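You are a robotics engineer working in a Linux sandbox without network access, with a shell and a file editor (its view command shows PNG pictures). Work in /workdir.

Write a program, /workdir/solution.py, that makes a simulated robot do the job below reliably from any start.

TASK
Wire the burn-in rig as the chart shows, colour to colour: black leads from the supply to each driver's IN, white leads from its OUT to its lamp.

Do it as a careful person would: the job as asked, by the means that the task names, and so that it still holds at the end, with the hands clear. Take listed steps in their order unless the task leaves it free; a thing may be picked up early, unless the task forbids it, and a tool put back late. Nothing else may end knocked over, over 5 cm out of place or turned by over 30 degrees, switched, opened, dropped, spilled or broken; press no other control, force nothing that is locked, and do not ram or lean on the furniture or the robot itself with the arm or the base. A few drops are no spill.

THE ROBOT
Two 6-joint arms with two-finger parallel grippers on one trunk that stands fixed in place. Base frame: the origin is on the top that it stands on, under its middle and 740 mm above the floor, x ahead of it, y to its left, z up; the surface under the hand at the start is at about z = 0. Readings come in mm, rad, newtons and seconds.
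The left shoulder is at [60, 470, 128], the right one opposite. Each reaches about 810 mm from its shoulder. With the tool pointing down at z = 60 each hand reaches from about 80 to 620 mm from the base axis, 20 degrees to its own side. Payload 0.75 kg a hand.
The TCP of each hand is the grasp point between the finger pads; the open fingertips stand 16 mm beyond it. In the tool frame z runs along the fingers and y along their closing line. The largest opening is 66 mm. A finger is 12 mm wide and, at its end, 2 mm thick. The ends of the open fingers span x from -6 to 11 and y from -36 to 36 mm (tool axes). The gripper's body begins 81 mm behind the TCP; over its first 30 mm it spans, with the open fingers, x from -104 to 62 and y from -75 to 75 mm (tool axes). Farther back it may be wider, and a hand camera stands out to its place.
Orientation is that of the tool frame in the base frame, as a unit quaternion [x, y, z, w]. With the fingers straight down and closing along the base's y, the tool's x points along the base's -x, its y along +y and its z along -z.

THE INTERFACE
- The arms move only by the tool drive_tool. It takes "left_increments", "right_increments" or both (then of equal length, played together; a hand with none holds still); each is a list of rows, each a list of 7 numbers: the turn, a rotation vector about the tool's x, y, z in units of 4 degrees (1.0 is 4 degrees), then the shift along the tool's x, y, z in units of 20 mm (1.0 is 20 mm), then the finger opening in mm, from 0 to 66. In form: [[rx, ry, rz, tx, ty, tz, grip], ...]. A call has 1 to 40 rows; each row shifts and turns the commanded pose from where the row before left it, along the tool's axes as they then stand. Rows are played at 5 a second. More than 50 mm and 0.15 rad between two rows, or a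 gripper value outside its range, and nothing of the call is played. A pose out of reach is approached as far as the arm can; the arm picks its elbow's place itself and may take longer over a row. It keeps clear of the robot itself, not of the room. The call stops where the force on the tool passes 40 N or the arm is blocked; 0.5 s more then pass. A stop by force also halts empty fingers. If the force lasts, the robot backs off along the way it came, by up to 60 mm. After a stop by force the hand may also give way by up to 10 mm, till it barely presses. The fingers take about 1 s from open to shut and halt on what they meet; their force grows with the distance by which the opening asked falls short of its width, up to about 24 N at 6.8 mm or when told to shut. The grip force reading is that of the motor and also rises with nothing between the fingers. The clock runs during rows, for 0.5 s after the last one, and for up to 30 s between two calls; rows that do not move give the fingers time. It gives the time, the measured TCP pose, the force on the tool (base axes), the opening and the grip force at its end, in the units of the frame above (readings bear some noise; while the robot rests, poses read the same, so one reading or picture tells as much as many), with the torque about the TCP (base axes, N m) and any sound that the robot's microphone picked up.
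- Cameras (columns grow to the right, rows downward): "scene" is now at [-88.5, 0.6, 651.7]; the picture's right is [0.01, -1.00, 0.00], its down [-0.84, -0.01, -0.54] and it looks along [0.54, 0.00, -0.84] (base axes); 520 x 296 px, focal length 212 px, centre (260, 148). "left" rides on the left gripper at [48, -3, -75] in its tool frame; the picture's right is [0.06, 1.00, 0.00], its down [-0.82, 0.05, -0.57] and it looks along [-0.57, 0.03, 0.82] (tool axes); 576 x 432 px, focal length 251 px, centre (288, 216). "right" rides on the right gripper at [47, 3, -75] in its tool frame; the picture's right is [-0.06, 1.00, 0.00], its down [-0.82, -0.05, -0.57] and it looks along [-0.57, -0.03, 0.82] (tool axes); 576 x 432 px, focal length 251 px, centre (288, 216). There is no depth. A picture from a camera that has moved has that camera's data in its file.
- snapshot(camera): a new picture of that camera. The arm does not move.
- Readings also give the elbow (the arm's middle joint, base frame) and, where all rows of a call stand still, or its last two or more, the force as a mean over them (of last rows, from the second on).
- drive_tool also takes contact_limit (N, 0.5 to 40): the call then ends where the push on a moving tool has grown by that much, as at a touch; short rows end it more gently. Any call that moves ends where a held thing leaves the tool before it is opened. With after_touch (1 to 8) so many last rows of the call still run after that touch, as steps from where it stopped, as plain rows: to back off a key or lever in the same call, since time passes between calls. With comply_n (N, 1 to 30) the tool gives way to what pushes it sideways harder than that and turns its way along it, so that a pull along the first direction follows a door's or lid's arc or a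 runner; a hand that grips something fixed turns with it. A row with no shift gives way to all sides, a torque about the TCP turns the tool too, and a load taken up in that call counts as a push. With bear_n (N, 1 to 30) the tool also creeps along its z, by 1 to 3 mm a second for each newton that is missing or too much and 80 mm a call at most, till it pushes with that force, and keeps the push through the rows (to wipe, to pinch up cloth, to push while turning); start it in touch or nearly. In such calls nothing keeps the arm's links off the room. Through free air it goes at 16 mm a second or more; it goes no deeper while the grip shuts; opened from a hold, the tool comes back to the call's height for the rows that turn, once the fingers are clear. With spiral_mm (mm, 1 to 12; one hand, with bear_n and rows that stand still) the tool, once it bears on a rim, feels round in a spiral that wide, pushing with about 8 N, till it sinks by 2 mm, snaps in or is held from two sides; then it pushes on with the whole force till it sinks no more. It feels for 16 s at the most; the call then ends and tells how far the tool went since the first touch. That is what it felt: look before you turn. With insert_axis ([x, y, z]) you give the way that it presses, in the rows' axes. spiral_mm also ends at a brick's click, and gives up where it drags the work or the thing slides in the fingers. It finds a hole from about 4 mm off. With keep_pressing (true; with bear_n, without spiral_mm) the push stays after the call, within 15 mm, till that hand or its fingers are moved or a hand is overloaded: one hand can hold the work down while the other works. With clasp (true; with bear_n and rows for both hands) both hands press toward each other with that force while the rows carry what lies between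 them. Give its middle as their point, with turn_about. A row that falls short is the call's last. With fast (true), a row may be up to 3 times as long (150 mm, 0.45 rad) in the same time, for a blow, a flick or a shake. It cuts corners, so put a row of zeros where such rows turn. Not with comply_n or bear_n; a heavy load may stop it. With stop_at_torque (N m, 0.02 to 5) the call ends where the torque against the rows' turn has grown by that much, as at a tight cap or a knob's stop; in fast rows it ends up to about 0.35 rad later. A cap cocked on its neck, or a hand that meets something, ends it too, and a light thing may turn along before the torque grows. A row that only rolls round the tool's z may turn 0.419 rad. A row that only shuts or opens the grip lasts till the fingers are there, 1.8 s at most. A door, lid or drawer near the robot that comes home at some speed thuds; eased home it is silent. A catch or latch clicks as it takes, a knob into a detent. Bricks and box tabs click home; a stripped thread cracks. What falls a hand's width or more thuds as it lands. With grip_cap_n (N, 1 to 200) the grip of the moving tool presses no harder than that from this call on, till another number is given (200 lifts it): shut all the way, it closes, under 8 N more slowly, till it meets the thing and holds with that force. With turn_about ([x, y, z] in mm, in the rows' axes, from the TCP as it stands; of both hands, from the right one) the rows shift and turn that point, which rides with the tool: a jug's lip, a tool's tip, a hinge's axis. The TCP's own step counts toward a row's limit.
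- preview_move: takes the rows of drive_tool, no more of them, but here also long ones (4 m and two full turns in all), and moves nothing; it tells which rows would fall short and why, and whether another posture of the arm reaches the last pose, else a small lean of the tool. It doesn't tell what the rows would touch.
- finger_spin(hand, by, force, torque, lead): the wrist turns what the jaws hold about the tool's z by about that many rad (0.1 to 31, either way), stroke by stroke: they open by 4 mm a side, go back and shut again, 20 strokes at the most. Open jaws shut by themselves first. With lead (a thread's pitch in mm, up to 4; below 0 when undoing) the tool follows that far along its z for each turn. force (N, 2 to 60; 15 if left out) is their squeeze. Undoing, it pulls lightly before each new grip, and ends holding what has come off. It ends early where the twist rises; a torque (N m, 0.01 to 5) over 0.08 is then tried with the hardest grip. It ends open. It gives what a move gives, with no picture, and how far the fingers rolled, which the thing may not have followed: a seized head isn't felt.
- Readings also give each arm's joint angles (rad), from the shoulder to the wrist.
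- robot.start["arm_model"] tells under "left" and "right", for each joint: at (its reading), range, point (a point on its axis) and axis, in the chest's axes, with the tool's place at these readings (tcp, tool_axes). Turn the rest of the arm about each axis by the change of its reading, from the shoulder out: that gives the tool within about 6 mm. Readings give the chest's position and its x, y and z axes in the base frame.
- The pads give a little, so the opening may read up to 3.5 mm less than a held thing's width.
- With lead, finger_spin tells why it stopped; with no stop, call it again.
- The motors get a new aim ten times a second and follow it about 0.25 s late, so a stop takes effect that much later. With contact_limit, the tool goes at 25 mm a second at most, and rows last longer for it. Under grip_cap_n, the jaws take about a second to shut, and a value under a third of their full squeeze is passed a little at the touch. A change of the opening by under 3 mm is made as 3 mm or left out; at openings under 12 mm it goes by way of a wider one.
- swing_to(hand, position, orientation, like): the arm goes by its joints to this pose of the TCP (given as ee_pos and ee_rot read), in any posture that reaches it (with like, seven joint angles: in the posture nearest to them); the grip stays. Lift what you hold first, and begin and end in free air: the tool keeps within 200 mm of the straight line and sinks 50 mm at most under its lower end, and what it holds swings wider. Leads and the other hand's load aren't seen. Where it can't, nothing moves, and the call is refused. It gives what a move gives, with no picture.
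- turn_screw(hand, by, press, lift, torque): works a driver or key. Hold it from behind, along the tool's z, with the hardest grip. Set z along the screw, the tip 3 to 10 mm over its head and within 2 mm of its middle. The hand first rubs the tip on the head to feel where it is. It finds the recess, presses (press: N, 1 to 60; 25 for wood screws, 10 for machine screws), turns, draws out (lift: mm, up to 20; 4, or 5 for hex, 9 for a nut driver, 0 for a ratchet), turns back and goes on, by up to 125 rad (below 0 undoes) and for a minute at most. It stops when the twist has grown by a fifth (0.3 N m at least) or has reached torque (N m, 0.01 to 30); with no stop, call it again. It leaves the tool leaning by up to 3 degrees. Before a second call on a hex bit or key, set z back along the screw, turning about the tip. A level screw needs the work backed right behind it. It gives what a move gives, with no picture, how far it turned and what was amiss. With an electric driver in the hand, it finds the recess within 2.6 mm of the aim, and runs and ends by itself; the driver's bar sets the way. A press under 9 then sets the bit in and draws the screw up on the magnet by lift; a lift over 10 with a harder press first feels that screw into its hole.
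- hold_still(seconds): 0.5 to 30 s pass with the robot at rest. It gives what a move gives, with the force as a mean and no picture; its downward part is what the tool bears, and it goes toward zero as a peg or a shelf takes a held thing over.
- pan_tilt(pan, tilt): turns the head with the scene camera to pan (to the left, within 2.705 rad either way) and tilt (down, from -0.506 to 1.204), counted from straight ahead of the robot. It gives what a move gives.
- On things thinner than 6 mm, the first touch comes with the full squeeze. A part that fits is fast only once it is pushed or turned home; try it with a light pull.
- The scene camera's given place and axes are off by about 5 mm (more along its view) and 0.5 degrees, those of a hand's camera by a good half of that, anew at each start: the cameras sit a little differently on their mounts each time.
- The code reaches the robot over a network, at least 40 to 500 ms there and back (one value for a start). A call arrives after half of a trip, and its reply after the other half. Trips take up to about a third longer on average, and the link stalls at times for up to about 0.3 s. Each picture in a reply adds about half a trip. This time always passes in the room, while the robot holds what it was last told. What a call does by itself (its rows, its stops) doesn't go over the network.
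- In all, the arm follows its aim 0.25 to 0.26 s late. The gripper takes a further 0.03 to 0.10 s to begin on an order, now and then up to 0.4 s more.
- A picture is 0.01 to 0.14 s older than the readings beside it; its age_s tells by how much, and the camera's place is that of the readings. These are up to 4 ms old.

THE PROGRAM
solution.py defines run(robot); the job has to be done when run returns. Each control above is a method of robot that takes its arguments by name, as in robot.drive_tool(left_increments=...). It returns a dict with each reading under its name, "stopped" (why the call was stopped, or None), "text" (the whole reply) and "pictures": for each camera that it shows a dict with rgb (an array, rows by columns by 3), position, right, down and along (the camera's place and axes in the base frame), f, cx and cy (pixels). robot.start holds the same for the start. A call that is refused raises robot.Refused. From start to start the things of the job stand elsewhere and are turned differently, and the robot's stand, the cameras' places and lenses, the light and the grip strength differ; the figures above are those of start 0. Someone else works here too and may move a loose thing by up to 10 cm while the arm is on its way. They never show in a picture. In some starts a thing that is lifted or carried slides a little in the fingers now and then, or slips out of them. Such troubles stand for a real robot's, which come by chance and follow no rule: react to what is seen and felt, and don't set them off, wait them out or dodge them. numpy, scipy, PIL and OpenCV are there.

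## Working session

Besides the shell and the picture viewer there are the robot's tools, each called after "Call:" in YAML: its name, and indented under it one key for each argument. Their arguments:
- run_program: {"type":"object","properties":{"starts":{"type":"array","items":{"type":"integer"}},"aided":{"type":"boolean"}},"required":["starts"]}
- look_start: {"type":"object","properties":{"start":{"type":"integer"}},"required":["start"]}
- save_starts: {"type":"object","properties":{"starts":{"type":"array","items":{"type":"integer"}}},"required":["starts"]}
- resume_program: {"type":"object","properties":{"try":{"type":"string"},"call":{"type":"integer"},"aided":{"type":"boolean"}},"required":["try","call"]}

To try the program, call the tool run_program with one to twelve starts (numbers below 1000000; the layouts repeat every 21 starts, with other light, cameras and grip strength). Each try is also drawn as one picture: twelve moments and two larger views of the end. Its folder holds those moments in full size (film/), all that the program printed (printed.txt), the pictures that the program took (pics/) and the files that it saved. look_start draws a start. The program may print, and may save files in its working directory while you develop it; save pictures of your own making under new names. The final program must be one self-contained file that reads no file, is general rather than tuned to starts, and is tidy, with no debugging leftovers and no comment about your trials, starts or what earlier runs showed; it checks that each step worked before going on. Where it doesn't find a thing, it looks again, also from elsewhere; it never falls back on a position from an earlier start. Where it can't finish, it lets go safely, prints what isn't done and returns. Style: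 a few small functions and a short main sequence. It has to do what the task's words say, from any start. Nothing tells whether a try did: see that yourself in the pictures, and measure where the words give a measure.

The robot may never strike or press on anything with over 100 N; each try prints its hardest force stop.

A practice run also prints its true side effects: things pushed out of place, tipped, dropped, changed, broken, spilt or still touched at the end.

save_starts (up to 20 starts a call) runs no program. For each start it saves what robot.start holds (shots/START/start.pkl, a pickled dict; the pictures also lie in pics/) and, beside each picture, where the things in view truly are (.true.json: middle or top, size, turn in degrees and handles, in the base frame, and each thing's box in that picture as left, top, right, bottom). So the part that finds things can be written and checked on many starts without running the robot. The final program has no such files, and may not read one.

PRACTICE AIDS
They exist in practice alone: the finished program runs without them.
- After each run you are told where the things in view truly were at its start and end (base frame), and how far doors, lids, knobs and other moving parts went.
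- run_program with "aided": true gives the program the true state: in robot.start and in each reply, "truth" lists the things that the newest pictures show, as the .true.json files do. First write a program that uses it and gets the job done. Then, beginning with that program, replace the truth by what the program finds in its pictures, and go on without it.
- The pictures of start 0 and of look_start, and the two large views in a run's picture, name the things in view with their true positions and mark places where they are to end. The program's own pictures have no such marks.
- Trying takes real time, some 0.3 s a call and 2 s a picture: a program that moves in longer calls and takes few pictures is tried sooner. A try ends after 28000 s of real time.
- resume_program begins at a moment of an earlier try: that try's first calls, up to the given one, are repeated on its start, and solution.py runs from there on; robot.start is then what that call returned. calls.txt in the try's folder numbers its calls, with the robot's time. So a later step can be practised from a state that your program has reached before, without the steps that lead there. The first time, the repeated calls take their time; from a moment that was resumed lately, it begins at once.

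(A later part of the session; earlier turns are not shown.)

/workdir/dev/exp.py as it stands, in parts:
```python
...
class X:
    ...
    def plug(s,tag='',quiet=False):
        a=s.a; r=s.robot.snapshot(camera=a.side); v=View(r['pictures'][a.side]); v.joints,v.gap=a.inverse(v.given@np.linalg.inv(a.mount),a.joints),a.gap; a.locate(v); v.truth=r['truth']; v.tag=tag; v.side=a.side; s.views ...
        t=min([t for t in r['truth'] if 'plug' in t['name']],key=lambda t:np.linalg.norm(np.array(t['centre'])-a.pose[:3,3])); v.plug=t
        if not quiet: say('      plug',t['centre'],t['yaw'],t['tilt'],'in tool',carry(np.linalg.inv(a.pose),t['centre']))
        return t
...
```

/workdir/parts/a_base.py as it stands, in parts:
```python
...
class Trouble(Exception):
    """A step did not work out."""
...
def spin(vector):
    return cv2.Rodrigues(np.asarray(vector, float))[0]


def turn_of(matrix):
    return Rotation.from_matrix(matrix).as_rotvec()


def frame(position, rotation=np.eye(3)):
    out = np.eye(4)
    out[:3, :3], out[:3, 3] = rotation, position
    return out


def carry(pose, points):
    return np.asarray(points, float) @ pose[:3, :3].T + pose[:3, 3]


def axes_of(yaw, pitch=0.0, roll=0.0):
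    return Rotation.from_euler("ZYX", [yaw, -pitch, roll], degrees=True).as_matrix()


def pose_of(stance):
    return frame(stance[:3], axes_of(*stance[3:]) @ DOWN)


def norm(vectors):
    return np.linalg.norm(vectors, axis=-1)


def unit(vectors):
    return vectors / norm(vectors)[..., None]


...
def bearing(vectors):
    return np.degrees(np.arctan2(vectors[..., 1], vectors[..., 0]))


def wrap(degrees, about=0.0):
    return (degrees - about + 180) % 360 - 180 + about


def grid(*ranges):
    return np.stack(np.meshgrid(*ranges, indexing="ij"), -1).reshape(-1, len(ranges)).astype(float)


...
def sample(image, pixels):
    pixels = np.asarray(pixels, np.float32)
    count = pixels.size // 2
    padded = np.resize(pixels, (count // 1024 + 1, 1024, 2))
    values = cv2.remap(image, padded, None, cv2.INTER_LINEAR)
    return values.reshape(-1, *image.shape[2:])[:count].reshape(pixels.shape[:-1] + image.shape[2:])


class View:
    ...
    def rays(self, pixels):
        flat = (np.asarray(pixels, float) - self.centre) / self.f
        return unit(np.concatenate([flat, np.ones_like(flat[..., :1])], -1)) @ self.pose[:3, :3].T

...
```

```bash
cd /workdir; cat > parts/b_arm.py <<'EOF'


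# The arms

class Arm:
    """An arm with its camera. Its readings are corrected by the fitted offsets of the joints, and its commands
    run ahead of the joints by the lag that weight, friction and push cause."""
    USED = [0, 1, 3, 4, 5, 6]
    SAG = np.radians([0, -1.1, -0.15, 0, -0.1, 0])
    FRICTION = np.radians([0.21, 1.05, 0.4, 0.26, 0.3, 0.3])
    STIFFNESS = np.array([130e3, 80e3, 300e3, 50e3, 120e3, 8e3])

    def __init__(self, robot, side):
        self.robot, self.side, self.sign = robot, side, 1 if side == "left" else -1
        model, chest = robot.start["arm_model"][side], np.array(robot.start["chest position"])
        axes, points, self.zero, self.limits = (np.array(model[key])[self.USED] for key in ("axis", "point", "at", "range"))
        self.axes, self.points = unit(axes), points + chest
        self.tool = frame(model["tcp"] + chest, Rotation.from_matrix(np.transpose(model["tool_axes"])).as_matrix())
        self.base, self.offsets, self.mount_error, self.grip = np.eye(4), np.zeros(6), np.zeros(6), 66
        self.take(robot.start)
        self.mount = np.linalg.inv(self.pose) @ View(robot.start["pictures"][side]).pose
        self.anchor()

    def take(self, reply):
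        self.reply, self.gap = reply, reply[self.side + "_finger_gap"]
        read = frame(reply[self.side + "_ee_pos"], Rotation.from_quat(reply[self.side + "_ee_rot"]).as_matrix())
        self.joints = self.inverse(self.base @ read, np.array(reply[self.side + "_joint angles"])[self.USED])

    def forward(self, joints):
        """The tool's pose and its Jacobian."""
        pose, screws = self.base, []
        for axis, point, angle in zip(self.axes, self.points, joints - self.zero):
            screws.append((pose[:3, :3] @ axis, carry(pose, point)))
            turn = spin(axis * angle)
            pose = pose @ frame(point - turn @ point, turn)
        pose = pose @ self.tool
        axes, points = np.array(screws).transpose(1, 0, 2)
        return pose, np.hstack([np.cross(axes, pose[:3, 3] - points), axes]).T

    def inverse(self, pose, joints):
        for _ in range(30):
            now, jacobian = self.forward(joints)
            error = np.r_[pose[:3, 3] - now[:3, 3], turn_of(pose[:3, :3] @ now[:3, :3].T)]
            step = np.linalg.lstsq(jacobian, error, rcond=None)[0]
            joints = joints + step * min(1.0, 0.4 / (np.abs(step).max() + 1e-12))
            if np.abs(step).max() < 1e-4:
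                return joints
        raise Trouble("a pose is out of reach")

    @property
    def pose(self):
        return self.forward(self.joints + self.offsets)[0]

    @property
    def stance(self):
        yaw, pitch, roll = Rotation.from_matrix(self.pose[:3, :3] @ DOWN).as_euler("ZYX", degrees=True)
        wound = self.sign * np.degrees(self.joints[5] - self.joints[0])
        return np.r_[self.pose[:3, 3], wrap(yaw, wound), -pitch, roll]

    @property
    def foot(self):
        return carry(self.base, self.points[0])[:2]

    def swivel(self, places):
        """The first joint's angle in degrees for a hand at these places."""
        return -self.sign * bearing(places[..., :2] - self.foot)

    def station(self, ahead, aside, height, yaw=0, pitch=0):
        """A stance given from the robot's base, toward this arm's side."""
        return np.r_[carry(self.base, [ahead, self.sign * aside, height]), self.sign * yaw, pitch, 0]

    def path(self, start, goal, step):
        """Stances on the straight way, bent round the arm's own foot."""
        change = goal - start
        stances = np.linspace(start, goal, int(max(norm(change[:3]) / step, norm(change[3:]) * 5 / max(step, 35))) + 2)
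        out = stances[:, :2] - self.foot
        nearest = min(200, *norm(out[[0, -1]]))
        stances[:, :2] = self.foot + unit(out) * np.maximum(norm(out), nearest)[:, None]
        return stances[1:]

    def reaches(self, stance):
        swivel = self.swivel(stance)
        seed = np.radians([swivel, 20, 90, 0, 75, swivel + self.sign * stance[3]])
        try:
            joints = self.inverse(pose_of(stance), seed)
        except Trouble:
            return False
        return joints[2] > 0.5 and all(self.limits[:, 0] + 0.12 < joints) and all(joints < self.limits[:, 1] - 0.12)

    def locate(self, view):
        view.tool = self.forward(view.joints + self.offsets)[0]
        view.pose = view.tool @ self.mount @ frame(self.mount_error[:3], spin(self.mount_error[3:]))
        return view

    def look(self):
        view = View(self.robot.snapshot(camera=self.side)["pictures"][self.side])
        view.joints = self.inverse(self.base @ view.pose @ np.linalg.inv(self.mount), self.joints)
        view.gap = self.gap
        return self.locate(view)

    def anchor(self):
        """Makes the commanded pose a known one again."""
        self.aim, self.bias = self.forward(self.joints)[0], self.SAG.copy()
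        self.take(self.robot.swing_to(hand=self.side, position=self.reply[self.side + "_ee_pos"],
                                      orientation=self.reply[self.side + "_ee_rot"]))

    def drive(self, aims, rest):
        rows = []
        for aim in aims:
            step = np.linalg.inv(self.aim) @ aim
            turn = turn_of(step[:3, :3])
            count = int(max(norm(step[:3, 3]) / 45, norm(turn) / 0.14)) + 1
            rows += [[*np.degrees(turn) / count / 4, *spin(-turn * k / count) @ step[:3, 3] / count / 20, self.grip]
                     for k in range(count)]
            self.aim = aim
        rows = np.array(rows + [[0, 0, 0, 0, 0, 0, self.grip]] * rest, float).tolist()
        for first in range(0, len(rows), 40):
            self.take(self.robot.drive_tool(**{self.side + "_increments": rows[first:first + 40]}))
            if self.reply["stopped"]:
                self.aim, self.bias = self.forward(self.joints)[0], np.zeros(6)
                raise Trouble(f"the {self.side} arm stopped: {self.reply['stopped']}")

    def follow(self, stances, push=(0, 0, 0), rest=1):
        joints, lead, aims = self.joints + self.offsets, np.zeros(6), []
        for stance in stances:
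            before, joints = joints, self.inverse(pose_of(stance), joints)
            lead = np.clip(lead + (joints - before) / np.radians(0.1), -1, 1)
            give = push @ self.forward(joints)[1][:3] / self.STIFFNESS
            aims.append(self.forward(joints - self.offsets + self.bias + lead * self.FRICTION + give)[0])
        self.drive(aims, rest)

    def move(self, *goals, step=35, push=(0, 0, 0), rest=1):
        starts = [self.stance, *goals[:-1]]
        self.follow(np.vstack([self.path(*leg, step) for leg in zip(starts, goals)]), push, rest)
        if norm(self.stance - goals[-1]) > 30:
            raise Trouble(f"the {self.side} arm fell short")

    def settle(self, goal, tolerance=1.0, step=10):
        self.move(goal, step=step)
        for _ in range(8):
            if norm((self.stance - goal)[:3]) < tolerance:
                break
            self.move(goal)
            behind = self.inverse(pose_of(goal), self.joints) - self.offsets - self.joints
            self.bias += 0.5 * np.clip(behind, -0.02, 0.02)

    def fingers(self, opening, rest=5):
        self.grip = opening
        self.drive([], rest)

    def park(self):
        self.grip = 66
        self.move(self.station(250, 420, 300))
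EOF
cat > parts/c_rig.py <<'EOF'


# The rig

def colour_masks(rgb):
    hue, vivid, value = cv2.split(cv2.cvtColor(cv2.GaussianBlur(rgb, (0, 0), 0.7) / np.float32(255), cv2.COLOR_RGB2HSV))
    return {name: np.uint8((vivid > 0.42) & (value > 0.14) & (abs(wrap(hue - own)) < 20)) for name, own in HUES.items()}


def find_holes(rgb):
    """The panel's colour and the pixel of each dark, convex spot inside a coloured area."""
    found, value = [], rgb.max(2).astype(float)
    for colour, mask in colour_masks(rgb).items():
        outlines, tree = cv2.findContours(mask, cv2.RETR_CCOMP, cv2.CHAIN_APPROX_NONE)
        for outline, links in zip(outlines, tree[0] if outlines else []):
            area = cv2.contourArea(outline)
            if links[3] < 0 or not 12 < area < 1200 or area < 0.9 * cv2.contourArea(cv2.convexHull(outline)):
                continue
            spot = cv2.drawContours(np.zeros_like(mask), [outline], -1, 1, -1)
            around = np.median(value[cv2.dilate(spot, np.ones((5, 5))) > spot])
            if value[spot > 0].min() < 0.6 * around:
                moments = cv2.moments(np.clip(0.8 * around - value, 0, None) * spot)
                found.append((colour, np.array([moments["m10"], moments["m01"]]) / moments["m00"]))
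    return found


def find_rig(robot):
    """The rig's place (x, y, yaw) before the robot and the colour of each socket, from the head's camera."""
    panels = np.array([[0, y + dy, z] for y in SOCKET_Y for dy in (-11, 11) for z in (20, 46)])
    bare = np.array([[-9, y, 0] for y in SOCKET_Y] + [[0, s * y, 30] for y in (288, 361, 435) for s in (-1, 1)])
    spots = grid(range(330, 540, 4), range(-200, 200, 4), [0])
    for pan, tilt in ((0, 1.0), (0, 0.8), (0.2, 0.9), (-0.2, 0.9)):
        robot.pan_tilt(pan=pan, tilt=tilt)
        view = View(robot.snapshot(camera="scene")["pictures"]["scene"])
        masks, best = np.float32(np.dstack(list(colour_masks(view.rgb).values()))), (0, None, [])
        for yaw in np.arange(-12, 13, 1.5):
            seen = sample(masks, view.pixels(spots[:, None] + np.vstack([panels, bare]) @ axes_of(yaw).T))
            shares = seen[:, :len(panels)].reshape(len(spots), 16, 4, 4).mean(2)
            scores = shares.max(2).sum(1) - 0.7 * seen[:, len(panels):].sum((1, 2))
            if scores.max() > best[0]:
                best = scores.max(), [*spots[scores.argmax(), :2], yaw], shares[scores.argmax()].argmax(1)
        if best[0] > 10 and len(set(zip(best[2], TAKES, map(role, SOCKET_Y)))) == 16:
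            return best[1], [list(HUES)[number] for number in best[2]]
    raise Trouble("the rig is not to be seen")


def role(y):
    return "supply" if abs(y) < 90 else "driver" if abs(y) < 280 else "lamp"


class Rig:
    """The rig, the arms placed in its frame, and the sockets that hold a plug."""

    def __init__(self, robot, arms):
        self.arms, self.filled = arms, set()
        place, self.colours = find_rig(robot)
        self.set_place(place)
        views = [(arm, view, find_holes(view.rgb)) for arm in arms for view in self.views_of_holes(arm)]
        for slack, within in ((0.2, 0.04), (0.04, 0.015), (0, 0.012)):
            misfits = self.calibrate([(arm, view, *self.match(arm.locate(view), holes, slack, within))
                                      for arm, view, holes in views], "soft_l1" if slack else "cauchy")
        if len(misfits) < 80 or np.median(np.abs(misfits)) > 0.6:
            raise Trouble("the sockets are not seen well enough")

    def set_place(self, place):
        self.place, base = place, np.linalg.inv(frame([*place[:2], 0], axes_of(place[2])))
        for arm in self.arms:
            arm.aim, arm.base = base @ np.linalg.inv(arm.base) @ arm.aim, base
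        self.mast = base[:2, 3]

    @staticmethod
    def views_of_holes(arm):
        for back, aside, height, yaw, pitch in ((150, 360, 130, 0, 10), (100, 300, 90, 35, 0), (100, 300, 90, -40, 0),
                                                (70, 230, 100, 0, -15), (220, 200, 70, 10, 30), (90, 130, 80, 40, 0),
                                                (90, 130, 80, -40, 0), (60, 60, 80, 0, 0), (200, 60, 130, 0, 10)):
            stance = np.array([-back, arm.sign * aside, height, yaw, pitch, 0])
            if arm.reaches(stance):
                arm.move(stance, rest=3)
                yield arm.look()
        arm.park()

    def match(self, view, holes, slack, within):
        """Sockets and their pixels, under the small turn of the camera that explains the most holes."""
        if not holes:
            return [], []
        pixels = np.array([pixel for _, pixel in holes])
        seen, wanted = view.rays(pixels), unit(SOCKETS - view.pose[:3, 3])
        alike = np.array([[colour == own for own in self.colours] for colour, _ in holes])
        turns = [np.cross(seen[i], wanted[j]) for i, j in np.argwhere(alike & (seen @ wanted.T > np.cos(slack)))]
        options = []
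        for turn in [np.zeros(3)] + turns:
            apart = np.where(alike, norm((seen @ spin(turn).T)[:, None] - wanted), 9)
            sockets = np.flatnonzero(apart.min(0) < within)
            options.append((len(sockets) - 3 * norm(turn), sockets, pixels[apart.argmin(0)[sockets]]))
        return max(options, key=lambda option: option[0])[1:]

    def calibrate(self, sightings, loss):
        """Fits the rig's place, the joints' offsets and the cameras' mounts; gives what is left over, in pixels."""
        spread = np.tile([0.03] * 6 + [3] * 3 + [0.006] * 3, 2)

        def misfits(values):
            self.set_place(values[:3])
            for arm, own in zip(self.arms, values[3:].reshape(2, 2, 6)):
                arm.offsets, arm.mount_error = own
            off = [(arm.locate(view).pixels(SOCKETS[sockets]) - pixels).ravel()
                   for arm, view, sockets, pixels in sightings if len(sockets) > 1]
            return np.concatenate([0.5 * values[3:] / spread] + off)

        guess = np.concatenate([self.place] + [np.r_[arm.offsets, arm.mount_error] for arm in self.arms])
        return misfits(least_squares(misfits, guess, loss=loss, x_scale=np.r_[10, 10, 1, spread], max_nfev=25).x)[24:]

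    def partner(self, socket):
        """The socket that the same lead has to go to."""
        return next(other for other in range(16) if other != socket
                    and (self.colours[other], TAKES[other]) == (self.colours[socket], TAKES[socket]))

    def empty(self, kind):
        return [socket for socket in range(16) if TAKES[socket] is kind and socket not in self.filled]

    def name(self, socket):
        return f"the {self.colours[socket]} {role(SOCKET_Y[socket])}'s socket for the {TAKES[socket].name} lead"

    def blocks(self, stance, opening):
        """Whether a hand there would touch the rig, a seated plug or the robot's mast."""
        up, across, out, side = grid(range(0, 97, 6), (0, 0.5, 1), (0, 1), (-1, 1)).T
        fingers = np.column_stack([-1 - 0.44 * up + across * (10 + 0.79 * up),
                                   side * (opening / 2 + out * np.minimum(1 + 0.56 * up, 31)), 16 - up])
        body = grid(np.linspace(-104, 62, 5), np.linspace(-75, 75, 5), (-81, -111))
        points = carry(pose_of(stance), np.vstack([fingers, body]))
        x, y, z = points.T
        at_plug = (np.abs(y[:, None] - SOCKETS[list(self.filled), 1]) < 10).any(1)
        return any((x > -2) & (z < 58) | at_plug & (x > -45) & (z < 45) | (norm(points[:, :2] - self.mast) < 40))

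    def allows(self, arm, route, opening):
        stances = [*route] + [stance for leg in zip(route, route[1:]) for stance in arm.path(*leg, 100)[:-1]]
        return all(not self.blocks(stance, opening) and arm.reaches(stance) for stance in stances)
EOF
cat > dev/build.py <<'EOF'
import glob
def source(): return ''.join(open(f).read() for f in sorted(glob.glob('/workdir/parts/*.py')))
if __name__=='__main__': open('/workdir/solution.py','w').write(source())
EOF
cat > solution.py <<'EOF'
import sys; sys.path.insert(0,'/workdir/dev')
import build,time
exec(build.source())
def run(robot):
    out=open('detail.txt','w')
    arms=[Arm(robot,s) for s in('left','right')]
    for a in arms: a.park()
    t=time.time(); rig=Rig(robot,arms); print(rig.place,rig.colours,time.time()-t)
    a=arms[0]; a.move(a.station(250,250,150)); a.fingers(26)
    def test(goal):
        P=[a.aim]+[pose_of(s) for s in (a.path(a.stance,goal+[0,0,90,0,0,0],150).tolist()+[goal])]
        rows=[]
        for p,q in zip(P,P[1:]):
            d=np.linalg.inv(p)@q; rows.append([*np.degrees(turn_of(d[:3,:3]))/4,*d[:3,3]/20,26])
        r=robot.preview_move(left_increments=np.array(rows,float).tolist())
        return r['text'][:260]
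    for r in (110,130,150,175):
        for yaw in (-180,-90,0,90):
            print('base',r,yaw,test(a.station(60,470-r,18,yaw if yaw<80 else 70)),file=out)
    for x,y in ((60,60),(80,90),(100,0),(130,0),(160,0),(40,130)):
        for yaw in (-180,-90,0):
            print('mast',x,y,yaw,test(a.station(x,y,18,yaw)),file=out)
    a.park()
EOF
```

```text
(no output)
```

Call:
run_program:
  starts: [0]
  aided: true

```text
start 0: the program ran to its end; ended at 87 s after 81 calls; force stops 0; side effects: none; picture: runs/016_start0/film.png
truly, at the start (base frame, mm): black lead middle [369.0, 313.0, 3.0]; round plug middle [366.0, 469.0, 6.0], turned 0.0 degrees; round plug middle [368.0, 156.0, 6.0], turned -180.0 degrees; black lead middle [337.0, -60.0, 3.0]; round plug middle [381.0, 89.0, 6.0], turned -17.0 degrees; round plug middle [289.0, -209.0, 6.0], turned 163.0 degrees; black lead middle [315.0, 214.0, 3.0]; round plug middle [347.0, 367.0, 6.0], turned -12.0 degrees; round plug middle [281.0, 61.0, 6.0], turned 168.0 degrees; black lead middle [395.0, -129.0, 3.0]; round plug middle [394.0, 27.0, 6.0], turned 0.0 degrees; round plug middle [393.0, -285.0, 6.0], turned 180.0 degrees; white lead middle [80.0, 152.0, 3.0]; flat plug middle [39.0, 333.0, 6.0], turned 12.0 degrees; flat plug middle [115.0, -31.0, 6.0], turned -167.0 degrees; white lead middle [142.0, -76.0, 4.0]
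truly, at the end (base frame, mm): black lead middle [369.0, 313.0, 3.0]; round plug middle [366.0, 469.0, 6.0], turned 0.0 degrees; round plug middle [368.0, 156.0, 6.0], turned -180.0 degrees; black lead middle [337.0, -60.0, 3.0]; round plug middle [381.0, 89.0, 6.0], turned -17.0 degrees; round plug middle [289.0, -209.0, 6.0], turned 163.0 degrees; black lead middle [315.0, 214.0, 3.0]; round plug middle [347.0, 367.0, 6.0], turned -12.0 degrees; round plug middle [281.0, 61.0, 6.0], turned 168.0 degrees; black lead middle [395.0, -129.0, 3.0]; round plug middle [394.0, 27.0, 6.0], turned 0.0 degrees; round plug middle [393.0, -285.0, 6.0], turned 180.0 degrees; white lead middle [80.0, 152.0, 3.0]; flat plug middle [39.0, 333.0, 6.0], turned 12.0 degrees; flat plug middle [115.0, -31.0, 6.0], turned -167.0 degrees; white lead middle [142.0, -76.0, 4.0]
[ 4.19393171e+02  4.74858634e+01 -1.76791646e-02] ['green', 'red', 'green', 'green', 'red', 'red', 'red', 'green', 'blue', 'yellow', 'yellow', 'yellow', 'blue', 'blue', 'blue', 'yellow'] 29.427326440811157
```

```bash
cd /workdir; cat runs/016_start0/detail.txt
```

```text
base 110 -180 left hand would fall short: row 8 (row 8: the arm would meet the robot's body; short by 88.0 mm and 0.0 rad; no clear posture reaches the last pose from here)
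base 110 -90 left hand would fall short: row 5 (row 5: the arm would meet the robot's body; short by 88.0 mm and 0.0 rad; no clear posture reaches the last pose from here)
base 110 0 left hand would fall short: row 3 (row 3: the arm would meet the robot's body; short by 90.0 mm and 0.0 rad; no clear posture reaches the last pose from here)
base 110 90 left hand would fall short: row 4 (row 4: the arm would meet the robot's body; short by 90.0 mm and 0.0 rad; no clear posture reaches the last pose from here)
base 130 -180 left hand would fall short: row 8 (row 8: the arm would meet the robot's body; short by 73.0 mm and 0.0 rad; no clear posture reaches the last pose from here; it does with the tool turned by [0.524, 0.0, 0.0] rad about the base axes)
base 130 -90 left hand would fall short: row 5 (row 5: the arm would meet the robot's body; short by 33.0 mm and 0.0 rad; no clear posture reaches the last pose from here; it does with the tool turned by [0.192, 0.192, 0.0] rad about the base axes)
base 130 0 left hand would fall short: row 3 (row 3: the arm would meet the robot's body; short by 80.0 mm and 0.0 rad; no clear posture reaches the last pose from here; it does with the tool turned by [0.524, 0.0, 0.0] rad about the base axes)
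base 130 90 left hand would fall short: row 4 (row 4: the arm would meet the robot's body; short by 62.0 mm and 0.0 rad; no clear posture reaches the last pose from here; it does with the tool turned by [0.471, 0.227, 0.0] rad about the base axes)
base 150 -180 left hand would fall short: row 8 (row 8: the arm would meet the robot's body; short by 20.0 mm and 0.0 rad; no clear posture reaches the last pose from here; it does with the tool turned by [0.262, 0.0, 0.0] rad about the base axes)
base 150 -90 every row is in reach
base 150 0 left hand would fall short: row 3 (row 3: the arm would meet the robot's body; short by 25.0 mm and 0.0 rad; no clear posture reaches the last pose from here; it does with the tool turned by [0.192, 0.192, 0.0] rad about the base axes)
base 150 90 left hand would fall short: row 4 (row 4: the arm would meet the robot's body; short by 14.0 mm and 0.0 rad; no clear posture reaches the last pose from here; it does with the tool turned by [0.087, 0.244, 0.0] rad about the base axes)
base 175 -180 every row is in reach
base 175 -90 every row is in reach
base 175 0 every row is in reach
base 175 90 every row is in reach
mast 60 60 -180 left hand would fall short: row 8 (row 8: the arm would meet the robot's body; short by 8.0 mm and 0.0 rad; no clear posture reaches the last pose from here; it does with the tool turned by [-0.262, 0.0, 0.0] rad about the base axes)
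mast 60 60 -90 left hand would fall short: row 5 (row 5: the arm would meet the robot's body; short by 11.0 mm and 0.0 rad; no clear posture reaches the last pose from here; it does with the tool turned by [0.0, 0.262, 0.0] rad about the base axes)
mast 60 60 0 left hand would fall short: row 3 (row 3: the arm would meet the robot's body; short by 13.0 mm and 0.0 rad; no clear posture reaches the last pose from here; it does with the tool turned by [-0.262, 0.0, 0.0] rad about the base axes)
mast 80 90 -180 every row is in reach
mast 80 90 -90 every row is in reach
mast 80 90 0 every row is in reach
mast 100 0 -180 left hand would fall short: row 8 (row 8: the arm would meet the robot's body; short by 65.0 mm and 0.0 rad; no clear posture reaches the last pose from here; it does with the tool turned by [-0.192, 0.192, 0.0] rad about the base axes)
mast 100 0 -90 every row is in reach
mast 100 0 0 every row is in reach
mast 130 0 -180 every row is in reach
mast 130 0 -90 every row is in reach
mast 130 0 0 every row is in reach
mast 160 0 -180 every row is in reach
mast 160 0 -90 every row is in reach
mast 160 0 0 every row is in reach
mast 40 130 -180 every row is in reach
mast 40 130 -90 every row is in reach
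mast 40 130 0 every row is in reach
```

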